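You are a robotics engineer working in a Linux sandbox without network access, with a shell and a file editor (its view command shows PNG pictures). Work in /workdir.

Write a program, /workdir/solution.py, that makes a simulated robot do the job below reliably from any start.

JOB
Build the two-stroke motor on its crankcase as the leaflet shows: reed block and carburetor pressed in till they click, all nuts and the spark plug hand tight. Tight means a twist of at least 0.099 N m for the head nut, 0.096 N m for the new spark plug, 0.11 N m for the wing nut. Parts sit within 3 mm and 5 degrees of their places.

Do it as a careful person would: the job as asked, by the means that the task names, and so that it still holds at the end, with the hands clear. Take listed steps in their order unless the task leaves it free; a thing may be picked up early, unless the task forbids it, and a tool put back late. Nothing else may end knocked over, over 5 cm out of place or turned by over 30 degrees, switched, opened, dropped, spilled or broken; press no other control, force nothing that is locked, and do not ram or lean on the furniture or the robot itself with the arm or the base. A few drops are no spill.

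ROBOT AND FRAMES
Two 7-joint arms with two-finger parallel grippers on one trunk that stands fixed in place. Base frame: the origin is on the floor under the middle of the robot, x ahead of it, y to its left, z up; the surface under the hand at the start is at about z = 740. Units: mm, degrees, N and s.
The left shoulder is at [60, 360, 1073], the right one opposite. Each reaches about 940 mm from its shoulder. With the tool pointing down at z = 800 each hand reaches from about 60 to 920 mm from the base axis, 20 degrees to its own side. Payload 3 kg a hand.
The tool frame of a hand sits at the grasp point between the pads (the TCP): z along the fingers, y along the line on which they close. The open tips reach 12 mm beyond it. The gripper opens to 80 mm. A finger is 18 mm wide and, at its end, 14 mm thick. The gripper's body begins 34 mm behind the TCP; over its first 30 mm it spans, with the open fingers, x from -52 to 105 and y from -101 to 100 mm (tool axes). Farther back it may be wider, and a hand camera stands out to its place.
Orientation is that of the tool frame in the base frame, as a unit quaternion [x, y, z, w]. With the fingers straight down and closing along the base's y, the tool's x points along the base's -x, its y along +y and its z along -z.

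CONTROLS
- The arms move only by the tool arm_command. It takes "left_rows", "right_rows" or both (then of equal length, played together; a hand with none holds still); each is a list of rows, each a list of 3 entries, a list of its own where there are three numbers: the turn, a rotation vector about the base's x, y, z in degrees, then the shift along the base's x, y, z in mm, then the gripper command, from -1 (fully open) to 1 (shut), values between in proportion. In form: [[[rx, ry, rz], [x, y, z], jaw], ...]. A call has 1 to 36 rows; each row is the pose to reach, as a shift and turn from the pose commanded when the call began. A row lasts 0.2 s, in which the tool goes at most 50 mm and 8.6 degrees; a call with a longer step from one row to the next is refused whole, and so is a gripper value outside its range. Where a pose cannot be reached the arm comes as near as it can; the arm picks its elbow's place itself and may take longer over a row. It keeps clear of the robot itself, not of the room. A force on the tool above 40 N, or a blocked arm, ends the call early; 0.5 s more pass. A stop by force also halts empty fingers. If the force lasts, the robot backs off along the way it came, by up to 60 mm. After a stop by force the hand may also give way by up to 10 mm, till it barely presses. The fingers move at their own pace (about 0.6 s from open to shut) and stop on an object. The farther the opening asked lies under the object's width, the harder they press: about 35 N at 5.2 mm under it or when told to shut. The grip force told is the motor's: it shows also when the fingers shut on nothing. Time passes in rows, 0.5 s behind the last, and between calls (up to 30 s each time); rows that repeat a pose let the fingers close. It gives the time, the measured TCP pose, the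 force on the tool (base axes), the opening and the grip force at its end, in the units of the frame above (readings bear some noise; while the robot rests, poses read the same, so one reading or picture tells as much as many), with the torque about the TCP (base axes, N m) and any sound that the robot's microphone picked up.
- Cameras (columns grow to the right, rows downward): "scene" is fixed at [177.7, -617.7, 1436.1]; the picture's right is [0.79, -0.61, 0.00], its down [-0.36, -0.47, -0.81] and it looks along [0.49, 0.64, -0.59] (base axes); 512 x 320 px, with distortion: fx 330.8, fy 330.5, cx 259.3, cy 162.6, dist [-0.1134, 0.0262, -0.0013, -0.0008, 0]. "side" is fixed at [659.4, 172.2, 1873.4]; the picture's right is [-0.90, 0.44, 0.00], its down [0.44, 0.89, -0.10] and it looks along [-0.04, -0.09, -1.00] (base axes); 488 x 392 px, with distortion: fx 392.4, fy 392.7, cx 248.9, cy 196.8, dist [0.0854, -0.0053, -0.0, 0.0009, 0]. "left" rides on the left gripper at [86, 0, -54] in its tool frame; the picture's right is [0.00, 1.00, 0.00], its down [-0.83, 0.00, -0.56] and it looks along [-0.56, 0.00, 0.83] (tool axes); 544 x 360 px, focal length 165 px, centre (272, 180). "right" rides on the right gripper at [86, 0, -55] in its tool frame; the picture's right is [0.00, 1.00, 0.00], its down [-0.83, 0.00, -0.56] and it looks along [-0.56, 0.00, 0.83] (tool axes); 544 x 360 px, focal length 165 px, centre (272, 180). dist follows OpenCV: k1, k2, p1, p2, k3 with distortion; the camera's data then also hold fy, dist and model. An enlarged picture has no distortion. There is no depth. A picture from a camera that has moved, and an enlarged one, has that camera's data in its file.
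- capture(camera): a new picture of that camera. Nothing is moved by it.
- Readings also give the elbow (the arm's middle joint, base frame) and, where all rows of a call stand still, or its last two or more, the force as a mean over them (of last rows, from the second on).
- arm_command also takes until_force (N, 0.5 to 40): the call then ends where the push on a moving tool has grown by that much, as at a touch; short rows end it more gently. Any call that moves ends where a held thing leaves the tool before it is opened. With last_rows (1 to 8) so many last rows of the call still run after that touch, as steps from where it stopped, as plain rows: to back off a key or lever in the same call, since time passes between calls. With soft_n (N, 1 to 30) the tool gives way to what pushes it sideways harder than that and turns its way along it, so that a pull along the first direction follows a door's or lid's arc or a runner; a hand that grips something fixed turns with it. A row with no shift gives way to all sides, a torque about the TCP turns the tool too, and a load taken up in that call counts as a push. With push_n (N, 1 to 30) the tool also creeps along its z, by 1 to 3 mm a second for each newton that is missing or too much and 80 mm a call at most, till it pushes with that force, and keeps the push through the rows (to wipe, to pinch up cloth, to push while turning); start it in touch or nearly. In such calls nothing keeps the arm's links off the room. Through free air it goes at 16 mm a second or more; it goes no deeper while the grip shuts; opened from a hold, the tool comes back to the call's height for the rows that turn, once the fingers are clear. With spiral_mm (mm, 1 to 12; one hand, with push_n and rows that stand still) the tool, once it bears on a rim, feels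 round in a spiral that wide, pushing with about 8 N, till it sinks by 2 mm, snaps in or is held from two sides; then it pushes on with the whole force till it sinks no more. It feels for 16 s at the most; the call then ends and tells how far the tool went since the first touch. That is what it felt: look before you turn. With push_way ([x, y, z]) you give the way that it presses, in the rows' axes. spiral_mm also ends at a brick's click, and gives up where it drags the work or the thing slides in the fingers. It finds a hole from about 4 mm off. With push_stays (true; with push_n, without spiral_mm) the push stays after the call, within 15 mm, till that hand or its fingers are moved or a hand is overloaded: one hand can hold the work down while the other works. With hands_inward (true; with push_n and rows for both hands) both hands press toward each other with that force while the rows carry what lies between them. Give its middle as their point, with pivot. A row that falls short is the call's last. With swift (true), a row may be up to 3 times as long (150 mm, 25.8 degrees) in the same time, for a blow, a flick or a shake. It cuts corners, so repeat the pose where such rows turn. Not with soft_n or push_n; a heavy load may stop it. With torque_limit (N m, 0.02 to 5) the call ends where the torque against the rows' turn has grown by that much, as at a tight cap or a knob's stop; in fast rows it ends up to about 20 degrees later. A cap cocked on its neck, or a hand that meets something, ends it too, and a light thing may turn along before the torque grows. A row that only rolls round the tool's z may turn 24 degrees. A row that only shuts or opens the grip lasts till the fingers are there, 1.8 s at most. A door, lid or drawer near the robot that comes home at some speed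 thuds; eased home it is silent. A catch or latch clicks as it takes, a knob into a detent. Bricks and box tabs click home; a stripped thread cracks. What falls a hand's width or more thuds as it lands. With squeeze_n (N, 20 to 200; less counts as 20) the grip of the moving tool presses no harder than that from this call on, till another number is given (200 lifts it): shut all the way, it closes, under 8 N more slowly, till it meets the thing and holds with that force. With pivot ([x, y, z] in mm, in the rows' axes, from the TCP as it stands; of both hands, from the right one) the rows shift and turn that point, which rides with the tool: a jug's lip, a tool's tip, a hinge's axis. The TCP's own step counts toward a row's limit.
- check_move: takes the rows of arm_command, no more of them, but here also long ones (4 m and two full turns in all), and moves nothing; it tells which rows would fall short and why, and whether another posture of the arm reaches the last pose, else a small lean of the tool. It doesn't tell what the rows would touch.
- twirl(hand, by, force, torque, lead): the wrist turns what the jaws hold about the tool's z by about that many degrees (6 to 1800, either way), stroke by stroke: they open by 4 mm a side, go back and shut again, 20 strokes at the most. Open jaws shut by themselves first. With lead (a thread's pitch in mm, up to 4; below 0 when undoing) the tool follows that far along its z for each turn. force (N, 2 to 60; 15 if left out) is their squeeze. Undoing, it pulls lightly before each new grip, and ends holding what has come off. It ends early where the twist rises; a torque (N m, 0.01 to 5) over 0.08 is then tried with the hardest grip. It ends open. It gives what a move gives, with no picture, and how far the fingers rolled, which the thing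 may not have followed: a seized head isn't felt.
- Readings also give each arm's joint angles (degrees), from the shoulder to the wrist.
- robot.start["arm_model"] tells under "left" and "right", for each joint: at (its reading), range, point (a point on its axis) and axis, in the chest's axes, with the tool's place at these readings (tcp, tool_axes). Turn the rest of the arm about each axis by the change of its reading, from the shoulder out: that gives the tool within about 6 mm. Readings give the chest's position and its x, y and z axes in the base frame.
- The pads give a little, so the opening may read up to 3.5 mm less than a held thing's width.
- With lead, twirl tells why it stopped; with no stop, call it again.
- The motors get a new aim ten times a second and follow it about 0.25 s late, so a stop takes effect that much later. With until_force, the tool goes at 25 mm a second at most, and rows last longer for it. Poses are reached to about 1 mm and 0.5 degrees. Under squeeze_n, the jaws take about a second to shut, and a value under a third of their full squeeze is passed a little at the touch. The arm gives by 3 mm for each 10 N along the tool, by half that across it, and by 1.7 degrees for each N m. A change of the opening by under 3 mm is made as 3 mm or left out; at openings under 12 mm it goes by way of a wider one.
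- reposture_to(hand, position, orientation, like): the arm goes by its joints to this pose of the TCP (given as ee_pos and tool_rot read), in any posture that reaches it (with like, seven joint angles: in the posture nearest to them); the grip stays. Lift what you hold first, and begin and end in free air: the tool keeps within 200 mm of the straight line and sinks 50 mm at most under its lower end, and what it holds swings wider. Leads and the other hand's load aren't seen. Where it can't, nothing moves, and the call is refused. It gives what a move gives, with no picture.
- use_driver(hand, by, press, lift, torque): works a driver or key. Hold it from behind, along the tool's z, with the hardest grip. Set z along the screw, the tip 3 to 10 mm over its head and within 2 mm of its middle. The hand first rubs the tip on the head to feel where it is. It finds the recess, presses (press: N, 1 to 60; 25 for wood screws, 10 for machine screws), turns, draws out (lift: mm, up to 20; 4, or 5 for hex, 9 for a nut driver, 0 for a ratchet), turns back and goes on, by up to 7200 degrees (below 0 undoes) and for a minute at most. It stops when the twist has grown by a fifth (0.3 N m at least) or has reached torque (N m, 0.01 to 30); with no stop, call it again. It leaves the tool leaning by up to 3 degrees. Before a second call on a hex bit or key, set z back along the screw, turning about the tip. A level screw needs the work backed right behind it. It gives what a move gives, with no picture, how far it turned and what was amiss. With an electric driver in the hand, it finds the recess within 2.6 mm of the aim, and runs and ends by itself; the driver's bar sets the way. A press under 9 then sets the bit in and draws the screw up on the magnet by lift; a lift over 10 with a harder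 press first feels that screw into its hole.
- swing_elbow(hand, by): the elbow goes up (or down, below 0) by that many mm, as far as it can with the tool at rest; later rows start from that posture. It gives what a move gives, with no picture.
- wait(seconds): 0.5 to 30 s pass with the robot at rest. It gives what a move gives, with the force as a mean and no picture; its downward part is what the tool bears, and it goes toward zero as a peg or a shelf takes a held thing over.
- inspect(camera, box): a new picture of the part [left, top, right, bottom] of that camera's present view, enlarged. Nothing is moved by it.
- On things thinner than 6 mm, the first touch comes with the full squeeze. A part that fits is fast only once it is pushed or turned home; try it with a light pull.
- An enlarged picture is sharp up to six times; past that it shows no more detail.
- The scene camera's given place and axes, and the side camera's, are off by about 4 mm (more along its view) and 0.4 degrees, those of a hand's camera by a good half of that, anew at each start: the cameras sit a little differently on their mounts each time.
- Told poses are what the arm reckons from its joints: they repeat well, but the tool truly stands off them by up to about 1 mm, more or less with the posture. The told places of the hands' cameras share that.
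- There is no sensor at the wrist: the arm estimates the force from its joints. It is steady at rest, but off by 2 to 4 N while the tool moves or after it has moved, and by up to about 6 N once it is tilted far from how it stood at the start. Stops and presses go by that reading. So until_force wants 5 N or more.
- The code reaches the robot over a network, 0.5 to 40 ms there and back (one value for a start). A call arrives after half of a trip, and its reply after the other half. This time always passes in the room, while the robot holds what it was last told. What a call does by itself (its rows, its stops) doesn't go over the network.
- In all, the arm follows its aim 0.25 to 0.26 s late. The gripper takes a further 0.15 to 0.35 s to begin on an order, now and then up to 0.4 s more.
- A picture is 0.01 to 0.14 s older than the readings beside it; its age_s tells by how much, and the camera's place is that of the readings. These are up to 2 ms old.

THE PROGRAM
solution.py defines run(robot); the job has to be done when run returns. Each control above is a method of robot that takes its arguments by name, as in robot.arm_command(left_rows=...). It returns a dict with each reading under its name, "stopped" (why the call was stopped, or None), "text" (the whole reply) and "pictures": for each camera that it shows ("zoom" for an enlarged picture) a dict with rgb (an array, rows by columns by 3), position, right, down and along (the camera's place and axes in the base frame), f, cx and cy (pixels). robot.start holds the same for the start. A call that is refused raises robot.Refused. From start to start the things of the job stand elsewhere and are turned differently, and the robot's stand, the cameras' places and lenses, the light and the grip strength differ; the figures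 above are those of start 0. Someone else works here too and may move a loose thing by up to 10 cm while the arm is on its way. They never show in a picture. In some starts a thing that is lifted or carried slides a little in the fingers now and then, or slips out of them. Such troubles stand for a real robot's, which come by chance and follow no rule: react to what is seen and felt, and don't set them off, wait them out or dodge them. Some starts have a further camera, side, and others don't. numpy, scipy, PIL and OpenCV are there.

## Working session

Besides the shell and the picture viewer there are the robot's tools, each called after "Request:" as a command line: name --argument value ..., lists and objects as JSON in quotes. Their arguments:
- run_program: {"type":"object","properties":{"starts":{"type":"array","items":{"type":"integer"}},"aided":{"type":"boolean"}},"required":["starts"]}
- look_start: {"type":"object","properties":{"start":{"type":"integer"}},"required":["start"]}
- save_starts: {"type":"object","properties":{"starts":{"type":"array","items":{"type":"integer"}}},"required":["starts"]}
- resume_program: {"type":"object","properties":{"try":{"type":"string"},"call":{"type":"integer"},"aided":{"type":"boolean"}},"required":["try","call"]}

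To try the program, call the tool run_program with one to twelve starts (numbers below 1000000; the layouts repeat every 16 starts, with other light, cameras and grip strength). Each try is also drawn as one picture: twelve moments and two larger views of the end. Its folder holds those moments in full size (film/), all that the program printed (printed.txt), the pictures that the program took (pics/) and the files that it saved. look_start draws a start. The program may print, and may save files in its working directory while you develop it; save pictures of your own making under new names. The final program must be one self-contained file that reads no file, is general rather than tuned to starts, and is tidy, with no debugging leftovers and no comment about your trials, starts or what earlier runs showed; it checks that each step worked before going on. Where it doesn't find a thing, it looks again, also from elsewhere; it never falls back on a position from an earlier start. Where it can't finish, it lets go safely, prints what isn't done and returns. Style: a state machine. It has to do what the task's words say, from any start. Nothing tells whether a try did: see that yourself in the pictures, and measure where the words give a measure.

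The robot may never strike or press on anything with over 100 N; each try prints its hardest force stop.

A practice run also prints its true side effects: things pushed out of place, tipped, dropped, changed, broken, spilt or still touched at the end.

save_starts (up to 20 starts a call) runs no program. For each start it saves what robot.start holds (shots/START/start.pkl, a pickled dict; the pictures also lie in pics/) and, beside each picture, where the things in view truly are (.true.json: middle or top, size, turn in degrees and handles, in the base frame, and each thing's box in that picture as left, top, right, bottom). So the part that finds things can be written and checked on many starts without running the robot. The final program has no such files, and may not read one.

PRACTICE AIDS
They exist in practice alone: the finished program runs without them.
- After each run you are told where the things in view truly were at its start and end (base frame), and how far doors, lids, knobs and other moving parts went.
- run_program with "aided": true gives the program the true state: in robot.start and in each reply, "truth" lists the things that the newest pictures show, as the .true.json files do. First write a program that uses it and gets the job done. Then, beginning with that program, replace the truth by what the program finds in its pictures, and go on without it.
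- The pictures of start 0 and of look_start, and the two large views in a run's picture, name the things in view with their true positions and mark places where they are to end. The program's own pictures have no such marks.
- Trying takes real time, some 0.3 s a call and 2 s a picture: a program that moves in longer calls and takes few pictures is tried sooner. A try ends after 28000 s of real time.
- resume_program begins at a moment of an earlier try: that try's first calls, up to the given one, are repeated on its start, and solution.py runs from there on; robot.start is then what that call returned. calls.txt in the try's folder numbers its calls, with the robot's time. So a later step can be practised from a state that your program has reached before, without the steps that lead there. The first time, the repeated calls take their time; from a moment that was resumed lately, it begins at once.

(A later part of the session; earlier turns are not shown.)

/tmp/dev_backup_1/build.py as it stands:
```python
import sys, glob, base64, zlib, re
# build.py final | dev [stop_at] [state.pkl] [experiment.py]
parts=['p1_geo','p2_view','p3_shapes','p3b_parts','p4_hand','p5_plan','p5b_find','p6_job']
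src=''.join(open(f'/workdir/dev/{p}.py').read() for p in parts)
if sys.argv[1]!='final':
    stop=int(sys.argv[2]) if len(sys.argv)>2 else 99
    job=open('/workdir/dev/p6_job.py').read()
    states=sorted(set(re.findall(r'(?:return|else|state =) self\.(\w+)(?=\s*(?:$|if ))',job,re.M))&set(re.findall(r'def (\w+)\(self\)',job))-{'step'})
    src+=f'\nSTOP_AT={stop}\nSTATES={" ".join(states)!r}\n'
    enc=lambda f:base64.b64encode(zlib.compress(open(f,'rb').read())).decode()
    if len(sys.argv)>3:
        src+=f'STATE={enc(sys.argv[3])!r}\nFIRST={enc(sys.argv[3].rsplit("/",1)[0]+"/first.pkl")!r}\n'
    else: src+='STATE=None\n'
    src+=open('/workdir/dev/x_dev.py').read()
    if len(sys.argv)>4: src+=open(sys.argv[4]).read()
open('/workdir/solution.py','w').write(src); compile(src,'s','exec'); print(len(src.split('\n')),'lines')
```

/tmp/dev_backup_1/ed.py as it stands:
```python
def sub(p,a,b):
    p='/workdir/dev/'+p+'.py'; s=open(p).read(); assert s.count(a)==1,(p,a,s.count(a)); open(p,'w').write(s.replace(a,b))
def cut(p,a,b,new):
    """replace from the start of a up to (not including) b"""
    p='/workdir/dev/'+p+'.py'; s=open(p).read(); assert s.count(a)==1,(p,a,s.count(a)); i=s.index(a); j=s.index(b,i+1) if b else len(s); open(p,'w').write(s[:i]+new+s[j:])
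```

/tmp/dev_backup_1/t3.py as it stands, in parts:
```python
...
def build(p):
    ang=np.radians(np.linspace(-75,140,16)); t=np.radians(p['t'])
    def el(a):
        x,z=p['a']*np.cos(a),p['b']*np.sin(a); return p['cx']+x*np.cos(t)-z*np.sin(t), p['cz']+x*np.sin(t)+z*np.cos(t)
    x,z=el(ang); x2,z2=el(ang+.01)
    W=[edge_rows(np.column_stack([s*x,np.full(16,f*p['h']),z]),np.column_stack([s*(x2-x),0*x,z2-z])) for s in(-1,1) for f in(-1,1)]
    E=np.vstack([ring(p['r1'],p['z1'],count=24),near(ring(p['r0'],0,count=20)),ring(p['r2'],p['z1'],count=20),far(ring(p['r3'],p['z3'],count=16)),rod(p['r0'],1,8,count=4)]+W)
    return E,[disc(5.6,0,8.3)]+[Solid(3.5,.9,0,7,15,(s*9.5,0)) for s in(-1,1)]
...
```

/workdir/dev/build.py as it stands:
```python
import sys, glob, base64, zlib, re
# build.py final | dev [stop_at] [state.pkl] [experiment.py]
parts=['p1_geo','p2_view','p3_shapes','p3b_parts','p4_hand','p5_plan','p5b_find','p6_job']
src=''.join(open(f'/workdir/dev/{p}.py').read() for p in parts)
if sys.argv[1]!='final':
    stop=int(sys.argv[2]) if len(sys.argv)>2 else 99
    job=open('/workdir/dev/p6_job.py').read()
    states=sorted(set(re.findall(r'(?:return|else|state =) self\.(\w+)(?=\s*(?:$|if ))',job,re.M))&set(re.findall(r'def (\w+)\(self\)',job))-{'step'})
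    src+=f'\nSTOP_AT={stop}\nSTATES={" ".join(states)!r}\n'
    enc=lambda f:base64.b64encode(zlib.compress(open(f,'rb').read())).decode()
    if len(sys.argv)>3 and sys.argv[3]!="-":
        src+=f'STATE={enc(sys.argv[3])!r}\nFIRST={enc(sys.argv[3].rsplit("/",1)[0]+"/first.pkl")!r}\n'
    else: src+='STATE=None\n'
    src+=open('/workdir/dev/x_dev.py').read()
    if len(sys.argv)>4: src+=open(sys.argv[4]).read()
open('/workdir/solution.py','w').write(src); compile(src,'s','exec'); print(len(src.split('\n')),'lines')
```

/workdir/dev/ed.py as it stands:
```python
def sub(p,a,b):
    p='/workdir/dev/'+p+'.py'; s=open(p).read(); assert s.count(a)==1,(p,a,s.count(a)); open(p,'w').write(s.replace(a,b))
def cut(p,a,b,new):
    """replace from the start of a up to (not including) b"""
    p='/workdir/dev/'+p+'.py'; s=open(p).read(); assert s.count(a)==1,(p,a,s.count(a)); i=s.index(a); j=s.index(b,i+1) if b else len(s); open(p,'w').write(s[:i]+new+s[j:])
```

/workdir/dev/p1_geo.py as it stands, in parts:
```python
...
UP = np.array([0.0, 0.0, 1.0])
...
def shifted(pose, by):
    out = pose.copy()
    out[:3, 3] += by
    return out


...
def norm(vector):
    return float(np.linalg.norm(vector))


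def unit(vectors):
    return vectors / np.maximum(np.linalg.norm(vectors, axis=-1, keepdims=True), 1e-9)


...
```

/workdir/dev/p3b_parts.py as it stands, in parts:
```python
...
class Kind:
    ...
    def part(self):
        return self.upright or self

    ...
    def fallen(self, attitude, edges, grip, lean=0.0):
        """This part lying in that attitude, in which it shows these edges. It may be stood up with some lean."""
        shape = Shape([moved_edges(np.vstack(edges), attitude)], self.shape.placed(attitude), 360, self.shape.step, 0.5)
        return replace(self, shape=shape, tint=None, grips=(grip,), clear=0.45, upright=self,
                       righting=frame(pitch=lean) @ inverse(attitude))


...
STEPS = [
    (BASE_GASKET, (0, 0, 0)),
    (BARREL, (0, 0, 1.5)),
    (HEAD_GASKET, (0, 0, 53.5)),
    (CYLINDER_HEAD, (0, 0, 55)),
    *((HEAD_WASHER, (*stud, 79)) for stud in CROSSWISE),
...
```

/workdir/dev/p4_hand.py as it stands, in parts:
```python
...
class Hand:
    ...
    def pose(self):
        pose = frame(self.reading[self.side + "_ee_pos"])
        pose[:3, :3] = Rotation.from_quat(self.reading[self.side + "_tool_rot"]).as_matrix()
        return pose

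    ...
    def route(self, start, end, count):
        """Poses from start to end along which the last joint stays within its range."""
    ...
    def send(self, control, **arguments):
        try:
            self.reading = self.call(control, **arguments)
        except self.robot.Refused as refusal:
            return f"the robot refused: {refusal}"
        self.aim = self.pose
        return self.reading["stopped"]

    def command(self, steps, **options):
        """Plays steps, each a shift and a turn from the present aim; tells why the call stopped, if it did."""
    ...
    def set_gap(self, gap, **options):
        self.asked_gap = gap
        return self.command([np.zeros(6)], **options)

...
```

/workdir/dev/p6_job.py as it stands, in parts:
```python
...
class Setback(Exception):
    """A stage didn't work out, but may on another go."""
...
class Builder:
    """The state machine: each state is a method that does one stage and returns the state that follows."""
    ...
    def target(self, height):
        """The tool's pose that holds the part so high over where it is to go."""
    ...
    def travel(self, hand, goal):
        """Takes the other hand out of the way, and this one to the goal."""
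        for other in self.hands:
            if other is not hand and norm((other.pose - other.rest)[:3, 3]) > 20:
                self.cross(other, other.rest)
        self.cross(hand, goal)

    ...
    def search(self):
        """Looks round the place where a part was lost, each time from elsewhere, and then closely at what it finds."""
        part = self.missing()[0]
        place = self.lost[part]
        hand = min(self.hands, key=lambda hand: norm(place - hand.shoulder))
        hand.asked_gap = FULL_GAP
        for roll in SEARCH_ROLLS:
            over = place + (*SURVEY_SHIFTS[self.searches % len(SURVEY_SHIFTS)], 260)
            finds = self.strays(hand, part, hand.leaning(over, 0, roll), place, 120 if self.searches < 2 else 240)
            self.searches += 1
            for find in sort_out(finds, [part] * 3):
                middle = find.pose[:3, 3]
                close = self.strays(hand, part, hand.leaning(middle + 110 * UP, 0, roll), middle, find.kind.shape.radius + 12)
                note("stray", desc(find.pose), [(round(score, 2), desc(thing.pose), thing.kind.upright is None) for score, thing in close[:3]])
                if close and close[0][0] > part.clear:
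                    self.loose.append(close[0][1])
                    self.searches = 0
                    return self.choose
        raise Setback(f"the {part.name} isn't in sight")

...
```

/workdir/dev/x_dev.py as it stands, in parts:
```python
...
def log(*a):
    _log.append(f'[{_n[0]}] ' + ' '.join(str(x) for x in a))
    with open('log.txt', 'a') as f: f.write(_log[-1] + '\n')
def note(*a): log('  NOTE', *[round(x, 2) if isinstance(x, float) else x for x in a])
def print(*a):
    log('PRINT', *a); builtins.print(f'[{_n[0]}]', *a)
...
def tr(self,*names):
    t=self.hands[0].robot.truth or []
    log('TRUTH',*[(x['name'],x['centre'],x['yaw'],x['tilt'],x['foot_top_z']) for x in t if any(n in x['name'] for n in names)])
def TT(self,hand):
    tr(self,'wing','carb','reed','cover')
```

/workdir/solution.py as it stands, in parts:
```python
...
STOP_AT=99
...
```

```bash
cd /workdir; cat dev/lg.sh; cat dev/lib3.py; grep -n -i "left the\|slip\|leaves\|no longer" runs/04[0-6]*/log.txt | cut -c1-330 | head -30
```

```text
#!/bin/bash
# lg.sh run [from] [to] [all]
awk -v a=${2:-0} -v b=${3:-99999} -v all=${4:-0} '{n=substr($1,2)+0; if(n>=a&&n<=b&&(all||$0!~/arm_c/||$0~/stopped|heard/)) print}' runs/$1/log.txt | grep -v -E '^\[[0-9]+\] (APPROACH|GRIP|CARRY|INSERT|RELEASE|VERIFY|FIND|CALIB)' | sed -E 's/ +/ /g; s/; the commanded pose is now the measured one//; s/(\[ |\[)/[/g' | cut -c1-${W:-230}
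import sys, types
sys.path.insert(0,'/workdir/dev')
exec(open('/workdir/dev/lib2.py').read())
for f in ('p3b_parts','p5_plan','p5b_find'): exec(open(f'/workdir/dev/{f}.py').read())
def hands(s):
    r=types.SimpleNamespace(start=pickle.load(open(f'/workdir/shots/{s%16}/start.pkl','rb')))
    return [Hand(r,h,[]) for h in('left','right')]
def load_views(run):
    f=open(f'{run}/views.pkl','rb'); L={}
    while True:
        try: n,side,pose,gap,d=pickle.load(f)
        except EOFError: break
        L[n]=(side,pose,gap,d)
    return L
def mkview(d,run=None):
    if 'jpg' in d: rgb=cv2.imdecode(np.frombuffer(d['jpg'],np.uint8),1)[:,:,::-1]
    else:
        best=min(glob.glob(run+'/pics/*zoom.json'),key=lambda f:(lambda j:norm(np.array(j['position'])-d['pose'][:3,3])+abs(j['f']-d['f'])+abs(j['cx']-.5-d['centre'][0]))(json.load(open(f))))
        rgb=cv2.imread(best[:-4]+'png')[:,:,::-1]
    P=d['pose']; v=unkeep(dict(rgb=rgb,position=P[:3,3],right=P[:3,0],down=P[:3,1],along=P[:3,2],f=d['f'],cx=d['centre'][0]+.5,cy=d['centre'][1]+.5,blockers=d['blockers']))
    return v
import re
def fits(run):
    out=[]
    for l in open(f'{run}/log.txt'):
        m=re.match(r'\[(\d+)\]\s+fit (\d+) (\w+) (\w+) \(([^)]*)\) y(\S+) t(\S+)',l)
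        if m: out.append((int(m[1]),m[3],m[4],frame([float(x) for x in m[5].split(',')],float(m[6]))))
    return out
def overlay(v,S,p,sc=1.0,col=(0,255,0),flip=True):
    im=np.ascontiguousarray(v.rgb[:,:,::-1].astype(np.uint8)); im=cv2.resize(im,None,fx=sc,fy=sc,interpolation=cv2.INTER_CUBIC)
    e,_=v.seen(S,p)
    for q in v.outline(e)[1]: cv2.circle(im,tuple(np.round(((q+.5)*sc-.5)*16).astype(int)),18,col,-1,cv2.LINE_AA,4)
    return im[::-1,::-1].copy() if flip else im
def tile(ims,cols,out='/tmp/a.png'):
    h=max(i.shape[0] for i in ims); w=max(i.shape[1] for i in ims)
    ims=[cv2.copyMakeBorder(i,0,h-i.shape[0],0,w-i.shape[1],0) for i in ims]
    while len(ims)%cols: ims.append(np.zeros_like(ims[0]))
    cv2.imwrite(out,np.vstack([np.hstack(ims[i:i+cols]) for i in range(0,len(ims),cols)]))
def desc(p): return f'({p[0,3]:.2f},{p[1,3]:.2f},{p[2,3]:.2f}) y{yaw_of(p):.1f} t{tilt_of(p):.1f}'
np.set_printoptions(precision=2,suppress=True,linewidth=200)
exec(open('/workdir/dev/p6_job.py').read())
KN={k.name:k for k,_ in STEPS}|{f'F{i}':k for i,k in enumerate(FALLEN)}; SH={k:v for k,v in list(globals().items()) if isinstance(v,Shape)}
def builder(run,n):
    d=pickle.load(open(f'/workdir/runs/{run}/state_{n}.pkl','rb')); first=pickle.load(open(f'/workdir/runs/{run}/first.pkl','rb'))
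    for s in ('left', 'right'): first['pictures'][s]['rgb'] = np.zeros((360, 544, 3), np.uint8)
    b=Builder(types.SimpleNamespace(start=first))
    for h,e in zip(b.hands,d['engine']): b.engine[h]=e
    b.fixtures={SH[k]:p for k,p in d['fixtures'].items()}; b.loose=[Thing(KN[k],p) for k,p in d['loose']]; b.fitted=[Thing(KN[k],p) for k,p in d['fitted']]
    return b
runs/041_start0/log.txt:20:[662]     arm_c r 2  [735.0, -21.8, 951.1] F [0.9, -1.4, 0.8] M [-0.08, 0.13, 0.11] gap 8.0 0.1 t 1729.0 stopped in row 2 (right hand): the held thing left the tool; the commanded pose is now the measured one
runs/041_start0/log.txt:61:[691]     arm_c r 2  [735.2, -22.7, 950.9] F [0.9, -1.2, 0.0] M [-0.11, 0.16, -0.16] gap 8.0 0.0 t 1759.8 heard: pop stopped in row 2 (right hand): the held thing left the tool; the commanded pose is now the measured one
runs/041_start0/log.txt:81:[705]     arm_c r 2  [735.9, -21.9, 949.9] F [-0.7, -1.2, 0.4] M [-0.07, 0.06, 0.04] gap 8.0 0.1 t 1775.1 stopped in row 2 (right hand): the held thing left the tool; the commanded pose is now the measured one
runs/041_start0/log.txt:101:[719]     arm_c r 2  [734.7, -21.2, 944.3] F [-1.4, -0.8, -2.4] M [-0.21, -0.14, 0.07] gap 8.6 2.6 t 1790.1 stopped in row 2 (right hand): the held thing left the tool; the commanded pose is now the measured one
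runs/041_start0/log.txt:121:[733]     arm_c r 2  [735.4, -22.1, 951.2] F [-0.2, -1.8, 0.3] M [0.1, 0.04, 0.04] gap 8.0 0.1 t 1806.2 heard: pop stopped in row 2 (right hand): the held thing left the tool; the commanded pose is now the measured one
runs/046_start108/log.txt:486:[322]     arm_c l 3  [754.9, 52.9, 961.3] F [-1.0, 1.1, 1.0] M [-0.15, -0.25, -0.11] gap 0.0 23.4 t 538.6 stops so far: 2, the hardest at 40 N stopped in row 3 (left hand): the held thing left the tool; the commanded pose is now the measured one
runs/046_start108/log.txt:487:[322] PRINT head nut: stopped in row 3 (left hand): the held thing left the tool; the commanded pose is now the measured one
runs/046_start110/log.txt:77:[74]     arm_c l 11  [839.0, 241.7, 944.3] F [0.4, 0.1, 1.1] M [-0.08, 0.18, 0.02] gap 6.4 0.0 t 136.5 stopped in row 4 (left hand): the held thing left the tool; the commanded pose is now the measured one
runs/046_start110/log.txt:78:[74] PRINT cylinder: stopped in row 4 (left hand): the held thing left the tool; the commanded pose is now the measured one
runs/046_start110/log.txt:254:[188]     arm_c l 17  [674.3, 195.9, 951.1] F [-0.9, 1.1, 0.7] M [-0.22, 0.04, -0.05] gap 0.0 25.7 t 348.5 heard: thud stopped in row 11 (left hand): the held thing left the tool; the commanded pose is now the measured one
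runs/046_start110/log.txt:255:[188] PRINT washer: stopped in row 11 (left hand): the held thing left the tool; the commanded pose is now the measured one
runs/046_start111/log.txt:152:[117]     arm_c l 14  [780.8, 213.6, 962.0] F [-0.4, 0.0, -0.4] M [0.07, -0.06, 0.12] gap 0.0 33.2 t 217.4 heard: thud stopped in row 10 (left hand): the held thing left the tool; the commanded pose is now the measured one
runs/046_start111/log.txt:153:[117] PRINT cylinder head: stopped in row 10 (left hand): the held thing left the tool; the commanded pose is now the measured one
runs/046_start111/log.txt:180:[146]     arm_c l 10  [812.4, 222.9, 884.2] F [0.6, -0.2, -0.4] M [0.04, 0.03, 0.09] gap 0.0 33.2 t 283.0 stopped in row 3 (left hand): the held thing left the tool; the commanded pose is now the measured one
runs/046_start111/log.txt:181:[146] PRINT cylinder head: stopped in row 3 (left hand): the held thing left the tool; the commanded pose is now the measured one
runs/046_start111/log.txt:435:[304]     arm_c l 12  [672.9, 49.0, 960.5] F [0.4, 0.2, 1.0] M [-0.04, 0.02, -0.03] gap 0.0 33.1 t 718.8 heard: thud stopped in row 10 (left hand): the held thing left the tool; the commanded pose is now the measured one
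runs/046_start111/log.txt:436:[304] PRINT head nut: stopped in row 10 (left hand): the held thing left the tool; the commanded pose is now the measured one
runs/046_start111/log.txt:463:[336]     arm_c l 12  [692.8, 26.8, 960.8] F [-0.4, -0.2, 0.2] M [-0.09, -0.02, 0.03] gap 0.0 29.1 t 779.6 heard: thud stopped in row 10 (left hand): the held thing left the tool; the commanded pose is now the measured one
runs/046_start111/log.txt:464:[336] PRINT head nut: stopped in row 10 (left hand): the held thing left the tool; the commanded pose is now the measured one
runs/046_start96/log.txt:982:[647]     arm_c r 2  [735.3, -21.5, 951.8] F [0.3, -0.1, 0.4] M [-0.03, 0.02, 0.0] gap 8.2 0.0 t 1917.3 stopped in row 2 (right hand): the held thing left the tool; the commanded pose is now the measured one
runs/046_start97/log.txt:897:[579]     arm_c r 2  [735.5, -21.7, 950.9] F [0.2, 0.8, -0.5] M [-0.21, -0.11, 0.03] gap 8.4 0.0 t 1808.5 stopped in row 2 (right hand): the held thing left the tool; the commanded pose is now the measured one
runs/046_start99/log.txt:689:[432]     arm_c r 12  [737.2, -86.0, 984.3] F [0.6, 0.9, 1.8] M [-0.18, -0.07, -0.04] gap 34.6 0.0 t 1540.1 heard: thud stopped in row 10 (right hand): the held thing left the tool; the commanded pose is now the measured one
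runs/046_start99/log.txt:690:[432] PRINT pleated filter: stopped in row 10 (right hand): the held thing left the tool; the commanded pose is now the measured one
```

```bash
cd /workdir; cat > /tmp/ed1.py <<'EOF'
exec(open('/workdir/dev/ed.py').read())
sub('p3b_parts' if 'clear=0.45, upright=self' in open('/workdir/dev/p3b_parts.py').read() else 'p3_shapes','clear=0.45, upright=self','clear=0.36, upright=self')
sub('p6_job','if close and close[0][0] > part.clear:','if close and close[0][0] > close[0][1].kind.clear:')
s=open('/workdir/dev/build.py').read()
s=s.replace("if sys.argv[1]!='final':","if sys.argv[1]=='final':\n    src=''.join(l for l in src.splitlines(True) if not l.lstrip().startswith(('note(','TT(')))\nelse:")
open('/workdir/dev/build.py','w').write(s)
EOF
python /tmp/ed1.py; grep -n racked dev/p*.py
cat > dev/e3.py <<'EOF'

MODE='A'
_all=list(STEPS)
if MODE=='A':
    _first=[0,1,2,3,4,8,12]; STOP_AT=7; DROPS={'base gasket':1,'head gasket':0.5,'washer':1,'head nut':1,'spark plug':1}
else:
    _first=[13,14,15,16,17,18]; STOP_AT=5; DROPS={'reed block':1,'carburetor':1,'filter dish':0.5,'filter cover':1}
STEPS[:]=[_all[i] for i in _first]+[s for i,s in enumerate(_all) if i not in _first]
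_carry=Builder.carry; _dropped=set(); _rng=[]
def carry(self):
    plan=self.plan; hand=plan.hand; name=plan.thing.kind.part.name
    if not _rng: _rng.append(np.random.default_rng(int(abs(self.engine[hand][0,3])*1000)))
    rng=_rng[0]
    if name not in _dropped and plan.spot is None:
        _dropped.add(name)
        if rng.random()<DROPS.get(name,0):
            goal=self.target(35+plan.thing.kind.entry); start=hand.pose
            dist=norm((goal-start)[:2,3]); share=rng.uniform(0.3,max(0.35,1-85/dist))
            top=shifted(start,(goal-start)[2,3]*UP)
            mid=hand.route(top,goal,100)[int(share*100)]
            self.travel(hand,mid)
            v=unit((goal-start)[:3,3]*(1,1,0))
            hand.asked_gap=80; hand.command([np.r_[v*6*k,0,0,0] for k in range(1,5)]); hand.set_gap(0)
            hand.send('wait',seconds=1); hand.robot.capture(camera='scene'); hand.robot.capture(camera=hand.side)
            log('FORCED DROP',name,hand.pose[:3,3]); tr(self,name.split()[-1][:5])
            raise Setback('dropped on purpose')
    return _carry(self)
carry.__name__='carry'
Builder.carry=carry
EOF
python dev/build.py dev 99 - dev/e3.py
```

```text
2004 lines
```

Request:
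run_program --starts '[0,2,6,9]' --aided true

```text
start 0: the program ran to its end; ended at 279 s after 167 calls; force stops 0; side effects: none; picture: runs/048_start0/film.png
truly, at the start (base frame, mm): base gasket middle [676.0, 365.0, 761.0], turned -98.0 degrees; finned cylinder middle [785.0, 240.0, 766.0], turned -101.0 degrees; head gasket middle [659.0, 246.0, 761.0], turned -98.0 degrees; cylinder head middle [776.0, 393.0, 754.0], turned -99.0 degrees; head washer middle [607.0, 390.0, 760.0], turned -98.0 degrees; head washer middle [599.0, 340.0, 760.0], turned -98.0 degrees; head washer middle [592.0, 291.0, 760.0], turned -98.0 degrees; head washer middle [585.0, 241.0, 760.0], turned -98.0 degrees; filter dish middle [754.0, -153.0, 745.0], turned -104.0 degrees; pleated filter middle [804.0, -238.0, 754.0], turned -108.0 degrees; filter cover middle [721.0, -350.0, 745.0], turned -101.0 degrees; head nut middle [603.0, -137.0, 746.0], turned -53.0 degrees; head nut middle [674.0, -187.0, 746.0], turned -42.0 degrees; head nut middle [648.0, -97.0, 746.0], turned -31.0 degrees; head nut middle [614.0, -288.0, 746.0], turned -33.0 degrees; new spark plug middle [929.0, -164.0, 789.0], turned -106.0 degrees
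truly, at the end (base frame, mm): base gasket middle [714.0, 250.0, 754.0], turned -117.0 degrees; finned cylinder middle [785.0, 240.0, 766.0], turned -101.0 degrees; head gasket middle [659.0, 246.0, 761.0], turned -98.0 degrees; cylinder head middle [776.0, 393.0, 754.0], turned -99.0 degrees; head washer middle [607.0, 390.0, 760.0], turned -98.0 degrees; head washer middle [599.0, 340.0, 760.0], turned -98.0 degrees; head washer middle [592.0, 291.0, 760.0], turned -98.0 degrees; head washer middle [585.0, 241.0, 760.0], turned -98.0 degrees; filter dish middle [754.0, -153.0, 745.0], turned -104.0 degrees; pleated filter middle [804.0, -238.0, 754.0], turned -108.0 degrees; filter cover middle [721.0, -350.0, 745.0], turned -101.0 degrees; head nut middle [603.0, -137.0, 746.0], turned -53.0 degrees; head nut middle [674.0, -187.0, 746.0], turned -42.0 degrees; head nut middle [648.0, -97.0, 746.0], turned -31.0 degrees; head nut middle [614.0, -288.0, 746.0], turned -33.0 degrees; new spark plug middle [929.0, -164.0, 789.0], turned -106.0 degrees
[58] base gasket: dropped on purpose
[87] base gasket: the base gasket isn't in sight
[147] base gasket: the base gasket isn't in sight
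[165] base gasket: no hand can get at it
[165] Not done: base gasket, cylinder, head gasket, cylinder head, washer, head nut, spark plug, washer, washer, washer, head nut, head nut, head nut, reed block, carburetor, filter dish, pleated filter, filter cover, wing nut

start 2: the program ran to its end; ended at 669 s after 502 calls; force stops 0; side effects: none; picture: runs/048_start2/film.png
truly, at the start (base frame, mm): base gasket middle [671.0, 407.0, 761.0], turned -91.0 degrees; finned cylinder middle [849.0, 174.0, 766.0], turned -81.0 degrees; head gasket middle [670.0, 287.0, 761.0], turned -91.0 degrees; cylinder head middle [837.0, 307.0, 754.0], turned -114.0 degrees; head washer middle [599.0, 423.0, 760.0], turned -91.0 degrees; head washer middle [598.0, 373.0, 760.0], turned -91.0 degrees; head washer middle [598.0, 323.0, 760.0], turned -91.0 degrees; head washer middle [598.0, 273.0, 760.0], turned -91.0 degrees; filter dish middle [726.0, -142.0, 745.0], turned -101.0 degrees; pleated filter middle [768.0, -219.0, 754.0], turned -87.0 degrees; filter cover middle [736.0, -332.0, 745.0], turned -97.0 degrees; head nut middle [568.0, -81.0, 746.0], turned -113.0 degrees; head nut middle [587.0, -146.0, 746.0], turned -86.0 degrees; head nut middle [652.0, -202.0, 746.0], turned -27.0 degrees; head nut middle [631.0, -304.0, 746.0], turned -61.0 degrees; new spark plug middle [936.0, -177.0, 789.0], turned -124.0 degrees
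truly, at the end (base frame, mm): base gasket middle [710.0, 209.0, 752.0], turned -95.0 degrees; finned cylinder middle [849.0, 174.0, 766.0], turned -81.0 degrees; head gasket middle [670.0, 287.0, 761.0], turned -91.0 degrees; cylinder head middle [837.0, 307.0, 754.0], turned -114.0 degrees; head washer middle [599.0, 423.0, 760.0], turned -91.0 degrees; head washer middle [598.0, 373.0, 760.0], turned -91.0 degrees; head washer middle [598.0, 323.0, 760.0], turned -91.0 degrees; head washer middle [598.0, 273.0, 760.0], turned -91.0 degrees; filter dish middle [726.0, -142.0, 745.0], turned -101.0 degrees; pleated filter middle [768.0, -219.0, 754.0], turned -87.0 degrees; filter cover middle [736.0, -332.0, 745.0], turned -97.0 degrees; head nut middle [568.0, -81.0, 746.0], turned -113.0 degrees; head nut middle [587.0, -146.0, 746.0], turned -86.0 degrees; head nut middle [652.0, -202.0, 746.0], turned -27.0 degrees; head nut middle [631.0, -304.0, 746.0], turned -61.0 degrees; new spark plug middle [936.0, -177.0, 789.0], turned -124.0 degrees
[58] base gasket: dropped on purpose
[89] base gasket: the base gasket isn't in sight
[151] base gasket: the base gasket isn't in sight
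[209] base gasket: the base gasket isn't in sight
[269] base gasket: the base gasket isn't in sight
[323] base gasket: the base gasket isn't in sight
[380] base gasket: the base gasket isn't in sight
[442] base gasket: the base gasket isn't in sight
[500] base gasket: the base gasket isn't in sight
[500] Not done: base gasket, cylinder, head gasket, cylinder head, washer, head nut, spark plug, washer, washer, washer, head nut, head nut, head nut, reed block, carburetor, filter dish, pleated filter, filter cover, wing nut

start 6: the program ran to its end; ended at 461 s after 242 calls; force stops 0; side effects: none; picture: runs/048_start6/film.png
truly, at the start (base frame, mm): base gasket middle [676.0, 389.0, 761.0], turned -75.0 degrees; finned cylinder middle [821.0, 212.0, 766.0], turned -99.0 degrees; head gasket middle [706.0, 273.0, 761.0], turned -75.0 degrees; cylinder head middle [860.0, 356.0, 754.0], turned -85.0 degrees; head washer middle [615.0, 337.0, 760.0], turned -75.0 degrees; head washer middle [628.0, 289.0, 760.0], turned -75.0 degrees; head washer middle [641.0, 240.0, 760.0], turned -75.0 degrees; filter dish middle [770.0, -127.0, 745.0], turned -78.0 degrees; pleated filter middle [790.0, -216.0, 754.0], turned -80.0 degrees; filter cover middle [737.0, -356.0, 745.0], turned -96.0 degrees; head nut middle [630.0, -110.0, 746.0], turned -108.0 degrees; head nut middle [556.0, -66.0, 746.0], turned -38.0 degrees; head nut middle [709.0, -250.0, 746.0], turned -82.0 degrees; head nut middle [627.0, -188.0, 746.0], turned -62.0 degrees; new spark plug middle [899.0, -150.0, 789.0], turned -102.0 degrees; reed block middle [885.0, -214.0, 766.0], turned -102.0 degrees
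truly, at the end (base frame, mm): base gasket middle [708.0, 247.0, 762.0], turned -85.0 degrees; finned cylinder middle [821.0, 212.0, 766.0], turned -99.0 degrees; head gasket middle [705.0, 281.0, 761.0], turned -85.0 degrees; cylinder head middle [535.0, 40.0, 754.0], turned -30.0 degrees; filter dish middle [770.0, -127.0, 745.0], turned -78.0 degrees; pleated filter middle [790.0, -216.0, 754.0], turned -80.0 degrees; filter cover middle [737.0, -356.0, 745.0], turned -96.0 degrees; head nut middle [630.0, -110.0, 746.0], turned -108.0 degrees; head nut middle [556.0, -66.0, 746.0], turned -38.0 degrees; head nut middle [709.0, -250.0, 746.0], turned -82.0 degrees; head nut middle [627.0, -188.0, 746.0], turned -62.0 degrees; new spark plug middle [899.0, -150.0, 789.0], turned -102.0 degrees; reed block middle [885.0, -214.0, 766.0], turned -102.0 degrees; small carburetor middle [867.0, -299.0, 804.0], turned -102.0 degrees; wing nut middle [614.0, -315.0, 749.0], turned -61.0 degrees
[73] base gasket: dropped on purpose
[102] base gasket: the base gasket isn't in sight
[126] base gasket: it isn't between the fingers
[166] base gasket: it doesn't find its way in
[177] base gasket: it doesn't find its way in
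[188] base gasket: it doesn't find its way in
[214] base gasket: it doesn't find its way in
[225] base gasket: it doesn't find its way in
[236] base gasket: it doesn't find its way in
[240] Not done: base gasket, cylinder, head gasket, cylinder head, washer, head nut, spark plug, washer, washer, washer, head nut, head nut, head nut, reed block, carburetor, filter dish, pleated filter, filter cover, wing nut

start 9: the program ran to its end; ended at 662 s after 496 calls; force stops 0; side effects: none; picture: runs/048_start9/film.png
truly, at the start (base frame, mm): base gasket middle [713.0, 374.0, 761.0], turned -95.0 degrees; finned cylinder middle [829.0, 232.0, 766.0], turned -103.0 degrees; head gasket middle [703.0, 254.0, 761.0], turned -95.0 degrees; cylinder head middle [819.0, 400.0, 754.0], turned -106.0 degrees; head washer middle [642.0, 395.0, 760.0], turned -95.0 degrees; filter dish middle [751.0, -133.0, 745.0], turned -104.0 degrees; pleated filter middle [791.0, -213.0, 754.0], turned -89.0 degrees; filter cover middle [778.0, -375.0, 745.0], turned -108.0 degrees; head nut middle [574.0, -88.0, 746.0], turned -113.0 degrees; head nut middle [613.0, -68.0, 746.0], turned -50.0 degrees; head nut middle [583.0, -207.0, 746.0], turned -42.0 degrees; head nut middle [632.0, -186.0, 746.0], turned -34.0 degrees; new spark plug middle [878.0, -142.0, 789.0], turned -92.0 degrees; reed block middle [876.0, -208.0, 766.0], turned -92.0 degrees; small carburetor middle [872.0, -294.0, 804.0], turned -92.0 degrees; wing nut middle [553.0, -334.0, 749.0], turned -82.0 degrees
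truly, at the end (base frame, mm): base gasket middle [771.0, 299.0, 752.0], turned 29.0 degrees; finned cylinder middle [829.0, 232.0, 766.0], turned -103.0 degrees; head gasket middle [703.0, 254.0, 761.0], turned -94.0 degrees; cylinder head middle [819.0, 400.0, 754.0], turned -106.0 degrees; head washer middle [634.0, 295.0, 760.0], turned -95.0 degrees; head washer middle [630.0, 245.0, 760.0], turned -95.0 degrees; filter dish middle [751.0, -133.0, 745.0], turned -104.0 degrees; pleated filter middle [791.0, -213.0, 754.0], turned -89.0 degrees; filter cover middle [778.0, -375.0, 745.0], turned -108.0 degrees; head nut middle [574.0, -88.0, 746.0], turned -113.0 degrees; head nut middle [613.0, -68.0, 746.0], turned -50.0 degrees; head nut middle [583.0, -207.0, 746.0], turned -42.0 degrees; new spark plug middle [878.0, -142.0, 789.0], turned -92.0 degrees; reed block middle [876.0, -208.0, 766.0], turned -92.0 degrees; small carburetor middle [872.0, -294.0, 804.0], turned -92.0 degrees; wing nut middle [553.0, -334.0, 749.0], turned -82.0 degrees
[58] base gasket: dropped on purpose
[89] base gasket: the base gasket isn't in sight
[147] base gasket: the base gasket isn't in sight
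[207] base gasket: the base gasket isn't in sight
[267] base gasket: the base gasket isn't in sight
[321] base gasket: the base gasket isn't in sight
[376] base gasket: the base gasket isn't in sight
[434] base gasket: the base gasket isn't in sight
[494] base gasket: the base gasket isn't in sight
[494] Not done: base gasket, cylinder, head gasket, cylinder head, washer, head nut, spark plug, washer, washer, washer, head nut, head nut, head nut, reed block, carburetor, filter dish, pleated filter, filter cover, wing nut
```

```bash
cd /workdir; cat dev/sv.py; for s in 0 2 6 9; do grep -h "FORCED\|TRUTH" runs/048_start$s/log.txt | head -3 | cut -c1-300; done; W=200 dev/lg.sh 048_start0 55 170 | grep -v "^\[[0-9]*\] fit" | head -50
```

```text
# sv.py run out cols scale n1 n2 ... : montage of the stored views
exec(open('/workdir/dev/lib3.py').read())
run='/workdir/runs/'+sys.argv[1]; L=load_views(run); cols=int(sys.argv[3]); sc=float(sys.argv[4]); ims=[]
for a in sys.argv[5:]:
    ns=[n for n in L if int(a.split('-')[0])<=n<=int(a.split('-')[-1])]
    for n in ns:
        im=cv2.imdecode(np.frombuffer(L[n][3]['jpg'],np.uint8),1)
        im=cv2.resize(im,(int(544*sc),int(360*sc)),interpolation=cv2.INTER_AREA)[::-1,::-1].copy()
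        cv2.putText(im,str(n),(3,14),0,0.5,(0,255,255),1); ims.append(im)
while len(ims)%cols: ims.append(np.zeros_like(ims[0]))
cv2.imwrite(sys.argv[2],np.vstack([np.hstack(ims[i:i+cols]) for i in range(0,len(ims),cols)]))
[58] FORCED DROP base gasket [705.  225.1 951.5]
[58] TRUTH ('base gasket', [714.0, 250.0, 754.0], -117.0, 19, [740.0, 768.0]) ('head gasket', [659.0, 246.0, 761.0], -98.0, 0, [760.0, 762.0])
[59] TRUTH ('base gasket', [714.0, 250.0, 754.0], -117.0, 19, [740.0, 768.0]) ('head gasket', [659.0, 246.0, 761.0], -98.0, 0, [760.0, 762.0])
[58] FORCED DROP base gasket [712.5 198.1 951.5]
[58] TRUTH ('base gasket', [710.0, 209.0, 752.0], -95.0, 16, [740.0, 763.0]) ('head gasket', [670.0, 287.0, 761.0], -91.0, 0, [760.0, 762.0])
[59] TRUTH ('base gasket', [710.0, 209.0, 752.0], -95.0, 16, [740.0, 763.0]) ('head gasket', [670.0, 287.0, 761.0], -91.0, 0, [760.0, 762.0])
[73] FORCED DROP base gasket [707.6 223.5 950.5]
[73] TRUTH ('base gasket', [705.0, 243.0, 762.0], -82.0, 0, [762.0, 763.0]) ('head gasket', [706.0, 273.0, 761.0], -75.0, 0, [760.0, 762.0])
[74] TRUTH ('base gasket', [705.0, 243.0, 762.0], -82.0, 0, [762.0, 763.0]) ('head gasket', [706.0, 273.0, 761.0], -75.0, 0, [760.0, 762.0])
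[58] FORCED DROP base gasket [729.4 150.7 950.4]
[58] TRUTH ('base gasket', [771.0, 299.0, 752.0], 29.0, 163, [740.0, 764.0]) ('head gasket', [703.0, 254.0, 761.0], -94.0, 0, [760.0, 762.0])
[59] TRUTH ('base gasket', [771.0, 299.0, 752.0], 29.0, 163, [740.0, 764.0]) ('head gasket', [703.0, 254.0, 761.0], -94.0, 0, [760.0, 762.0])
[56] wait r 0 {'seconds': 1} [390.1, -329.8, 1112.8] F [-0.4, -2.1, 0.4] M [-0.05, 0.0, 0.13] gap 80.0 0.1 t 124.8 
[58] FORCED DROP base gasket [705. 225.1 951.5]
[58] TRUTH ('base gasket', [714.0, 250.0, 754.0], -117.0, 19, [740.0, 768.0]) ('head gasket', [659.0, 246.0, 761.0], -98.0, 0, [760.0, 762.0])
[58] PRINT base gasket: dropped on purpose
[58] RECOVER base gasket 0
[59] TRUTH ('base gasket', [714.0, 250.0, 754.0], -117.0, 19, [740.0, 768.0]) ('head gasket', [659.0, 246.0, 761.0], -98.0, 0, [760.0, 762.0])
[60] TRUTH ('base gasket', [714.0, 250.0, 754.0], -117.0, 19, [740.0, 768.0]) ('head gasket', [659.0, 246.0, 761.0], -98.0, 0, [760.0, 762.0])
[61] CHOOSE base gasket 0
[61] SEARCH base gasket 0
[87] PRINT base gasket: the base gasket isn't in sight
[87] RECOVER base gasket 0
[88] TRUTH ('base gasket', [714.0, 250.0, 754.0], -117.0, 19, [740.0, 768.0]) ('head gasket', [659.0, 246.0, 761.0], -98.0, 0, [760.0, 762.0])
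[89] TRUTH ('base gasket', [714.0, 250.0, 754.0], -117.0, 19, [740.0, 768.0]) ('head gasket', [659.0, 246.0, 761.0], -98.0, 0, [760.0, 762.0])
[89] SURVEY base gasket 0
[105] found 18 [('filter cover', array([721., -350.])), ('pleated filter', array([805., -238.])), ('cylinder', array([785., 232.])), ('washer', array([608., 389.])), ('filter dish', array([755., -153.
[105] CHOOSE base gasket 0
[105] SEARCH base gasket 0
[133] NOTE stray (714.87,250.44,739.88) y63.1 t0.0 []
[147] PRINT base gasket: the base gasket isn't in sight
[147] RECOVER base gasket 0
[148] TRUTH ('base gasket', [714.0, 250.0, 754.0], -117.0, 19, [740.0, 768.0]) ('head gasket', [659.0, 246.0, 761.0], -98.0, 0, [760.0, 762.0])
[149] TRUTH ('base gasket', [714.0, 250.0, 754.0], -117.0, 19, [740.0, 768.0]) ('head gasket', [659.0, 246.0, 761.0], -98.0, 0, [760.0, 762.0])
[149] SURVEY base gasket 0
[165] found 19 
[165] CHOOSE base gasket 0
[165] PRINT base gasket: no hand can get at it
[165] GIVE_UP base gasket 0
[165] PRINT Not done: base gasket, cylinder, head gasket, cylinder head, washer, head nut, spark plug, washer, washer, washer, head nut, head nut, head nut, reed block, carburetor, filter dish, pleate
[165] FINISH base gasket 0
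[167] END 542
```

```bash
cd /workdir; python dev/sv.py 048_start0 /tmp/a0.png 3 0.9 62-87; python dev/sv.py 048_start2 /tmp/a2.png 3 0.9 62-89; python dev/sv.py 048_start9 /tmp/a9.png 3 0.9 62-89; python - <<'EOF'
import cv2,numpy as np
ims=[cv2.imread(f'/tmp/a{s}.png') for s in (0,2,9)]
print([i.shape for i in ims]); cv2.imwrite('/tmp/a.png',np.vstack(ims))
EOF
W=200 dev/lg.sh 048_start6 100 245 | grep -v "TRUTH" | head -70
```

```text
[(324, 1467, 3), (648, 1467, 3), (324, 1467, 3)]
[102] PRINT base gasket: the base gasket isn't in sight
[102] RECOVER base gasket 0
[104] SURVEY base gasket 0
[120] found 18 [('filter cover', array([738., -357.])), ('pleated filter', array([790., -216.])), ('cylinder', array([820., 203.])), ('base gasket', array([705., 242.])), ('washer', array([603., 385.]
[120] CHOOSE base gasket 0
[120] plan left 36 (705.17,241.64,759.92) y-82.7 t0.0 hold (0.00,0.00,4.50) y0.0 t0.0 rock 0.0 yaw 0 rel 57.5 spot False base gasket -> base gasket 58 
[122] fit 8 approach GASKET (704.74,242.02,759.96) y-82.6 t0.0 moved [-0.44 0.38 0.04 -0. 0. 0.04] [0.72]
[126] fit 9 grip GASKET (704.13,243.77,761.18) y-83.4 t0.0 moved [-0.6 1.75 1.22 0. -0. -0.74] [0.04]
[126] PRINT base gasket: it isn't between the fingers
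[126] RECOVER base gasket 0
[130] SURVEY base gasket 0
[146] found 18 [('cylinder', array([821., 203.])), ('pleated filter', array([790., -217.])), ('base gasket', array([711., 248.])), ('filter dish', array([770., -127.])), ('washer', array([615., 337.])
[146] CHOOSE base gasket 0
[146] plan left 44 (710.87,247.86,759.92) y-84.7 t0.0 hold (-10.00,0.00,4.50) y0.0 t0.0 rock 0.0 yaw 0 rel 57.5 spot False base gasket -> base gasket 58 
[148] fit 10 approach GASKET (711.15,246.52,759.95) y-84.7 t0.0 moved [0.27 0.17 0.03 -0. -0. 0.04] [0.63]
[152] fit 11 grip GASKET (710.28,247.95,762.05) y-84.7 t0.0 moved [-0.87 1.43 2.1 0. -0. 0.02] [0.75]
[154] fit 12 grip GASKET (710.40,247.82,761.85) y-84.7 t0.0 moved [0.12 -0.13 -0.2 -0. -0. -0.01] [0.76]
[155] NOTE before [-9.97 0.22 2.4 ] plan [-10. 0. 4.5]
[157] fit 13 study_hold GASKET (709.26,247.60,786.89) y-85.7 t0.1 moved [-0.45 0.53 0.2 0.01 -0.12 -1.1 ] [0.72]
[157] NOTE held [-9.41 -0.39 2.19] slid [0.56 -0.39 -0.2 ] [-0.11 -0. 1.1 ] 0.72
[159] fit 14 study_hold GASKET (734.96,79.94,946.91) y-90.0 t0.0 moved [0.01 -0.05 -0.04 0.03 0.05 -0.03] [0.73]
[159] NOTE held [-9.46 -0.39 2.24] slid [-0.05 0.01 0.05] [0.05 0.03 0.03] 0.73
[160] fit 15 register ? (734.85,80.04,819.92) y-90.1 t0.0 moved [0.1 -0. 0. 0. 0. 0.02] [0.05]
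[162] fit 16 study_hold GASKET (735.01,80.10,919.81) y-89.9 t0.0 moved [0.01 -0. 0. 0.01 0.01 -0.02] [0.73]
[162] NOTE held [-9.46 -0.38 2.24] slid [-0. 0.01 -0. ] [0.01 0.01 0.02] 0.73
[164] arm_c l 12 {'until_force': 6} [735.4, 89.5, 916.7] F [-0.9, 0.8, 1.6] M [-0.15, -0.07, 0.15] gap 57.7 18.1 t 284.1 stopped in row 7 (left hand): the force on the tool changed by as much as was a
[164] NOTE first down to 94.56 True
[165] NOTE spiral to 92.2 [-0.26 2.19]
[166] PRINT base gasket: it doesn't find its way in
[166] RECOVER base gasket 0
[170] fit 17 study_hold GASKET (734.69,77.54,946.89) y-88.9 t6.5 moved [0.27 -2.58 -0.52 6.62 0.5 0.99] [0.69]
[170] NOTE held [-12.05 -0.17 2.76] slid [-2.59 0.21 0.53] [0.35 6.63 -1. ] 0.69
[171] fit 18 register ? (734.88,80.01,819.93) y-90.0 t0.0 moved [0.03 -0.02 0.01 -0. 0. 0.01] [0.23]
[173] fit 19 study_hold GASKET (735.01,80.29,919.90) y-89.9 t0.2 moved [-0.01 -0.05 0. -0.04 -0. -0.02] [0.69]
[173] NOTE held [-12.1 -0.17 2.77] slid [-0.05 -0.01 0. ] [0. -0.04 0.02] 0.69
[175] arm_c l 12 {'until_force': 6} [735.2, 92.4, 916.1] F [1.0, -0.5, 2.0] M [-0.13, -0.14, -0.03] gap 57.7 18.9 t 308.5 stopped in row 5 (left hand): the force on the tool changed by as much as was 
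[175] NOTE first down to 94.81 True
[176] NOTE spiral to 94.01 [0.18 0.94]
[177] PRINT base gasket: it doesn't find its way in
[177] RECOVER base gasket 0
[181] fit 20 study_hold GASKET (735.04,80.23,946.81) y-90.4 t2.5 moved [-0. -0.04 -0.33 2.39 0.15 -0.03] [0.7]
[181] NOTE held [-12.1 -0.18 3.1 ] slid [-0. -0. 0.34] [0.16 2.39 0.02] 0.7
[182] fit 21 register ? (735.06,79.92,819.96) y-90.0 t0.0 moved [0.18 -0.09 0.03 -0. 0. -0. ] [0.22]
[184] fit 22 study_hold GASKET (734.97,80.60,920.62) y-90.1 t0.2 moved [-0.01 0.05 0.01 0.02 -0. 0.01] [0.7]
[184] NOTE held [-12.06 -0.19 3.08] slid [0.04 -0.01 -0.02] [-0. 0.02 -0.01] 0.7
[186] arm_c l 12 {'until_force': 6} [735.0, 92.5, 915.9] F [-0.3, 1.4, 0.7] M [-0.22, -0.03, 0.01] gap 57.7 18.7 t 333.2 stopped in row 6 (left hand): the force on the tool changed by as much as was a
[186] NOTE first down to 94.79 True
[187] NOTE spiral to 94.37 [0.28 1.08]
[188] PRINT base gasket: it doesn't find its way in
[188] RECOVER base gasket 0
[192] fit 23 study_hold GASKET (710.46,248.31,796.54) y-84.7 t2.6 moved [0.01 0.05 -0.32 2.35 0.33 0.13] [0.71]
[192] NOTE held [-11.97 -0.18 3.39] slid [0.09 0.02 0.31] [0.09 2.37 -0.13] 0.71
[192] SET_DOWN base gasket 0
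[194] arm_c l 19 {'until_force': 6} [709.5, 260.3, 764.1] F [1.9, 0.6, 0.8] M [-0.21, 0.22, 0.03] gap 57.7 18.0 t 360.2 stopped in row 19 (left hand): the force on the tool changed by as much as was a
[196] CHOOSE base gasket 0
[196] plan left 38 (710.48,247.94,761.85) y-84.7 t0.0 hold (-10.00,0.00,4.50) y0.0 t0.0 rock 0.0 yaw 0 rel 57.5 spot False base gasket -> base gasket 58 
[198] fit 24 approach GASKET (709.24,247.41,761.86) y-85.0 t0.0 moved [0.26 -0.53 0.01 -0. 0. -0.23] [0.79]
[202] fit 25 grip GASKET (709.28,247.50,762.03) y-84.9 t0.0 moved [0.04 0.09 0.17 -0. -0. 0.01] [0.76]
[203] NOTE before [-9.45 0.21 3.33] plan [-10. 0. 4.5]
[205] fit 26 study_hold GASKET (708.85,247.43,786.82) y-85.2 t0.3 moved [-0.19 0.09 0.03 -0.14 0.28 -0.27] [0.74]
[205] NOTE held [-9.34 -0.18 3.3 ] slid [0.11 -0.18 -0.03] [0.3 -0.11 0.27] 0.74
[207] fit 27 study_hold GASKET (734.41,79.47,946.91) y-90.0 t0.2 moved [-0.01 -0.04 -0.03 0.03 0.04 -0.02] [0.75]
[207] NOTE held [-9.38 -0.19 3.33] slid [-0.04 -0.01 0.03] [0.04 0.03 0.02] 0.75
[208] fit 28 register ? (734.96,79.93,819.96) y-90.1 t0.0 moved [-0.11 0. 0. -0. -0. -0.01] [0.13]
[210] fit 29 study_hold GASKET (734.98,80.49,919.95) y-89.9 t0.2 moved [0. 0.03 0.02 0. -0.01 0.01] [0.75]
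[210] NOTE held [-9.35 -0.19 3.32] slid [0.03 0. -0.02] [-0.01 0. -0.01] 0.75
[212] arm_c l 12 {'until_force': 6} [735.5, 89.5, 918.1] F [1.7, 1.4, 1.6] M [-0.25, 0.18, 0.08] gap 57.7 18.9 t 379.5 stopped in row 5 (left hand): the force on the tool changed by as much as was ask
[212] NOTE first down to 94.77 True
[213] NOTE spiral to 91.77 [-0.1 2.23]
[214] PRINT base gasket: it doesn't find its way in
```

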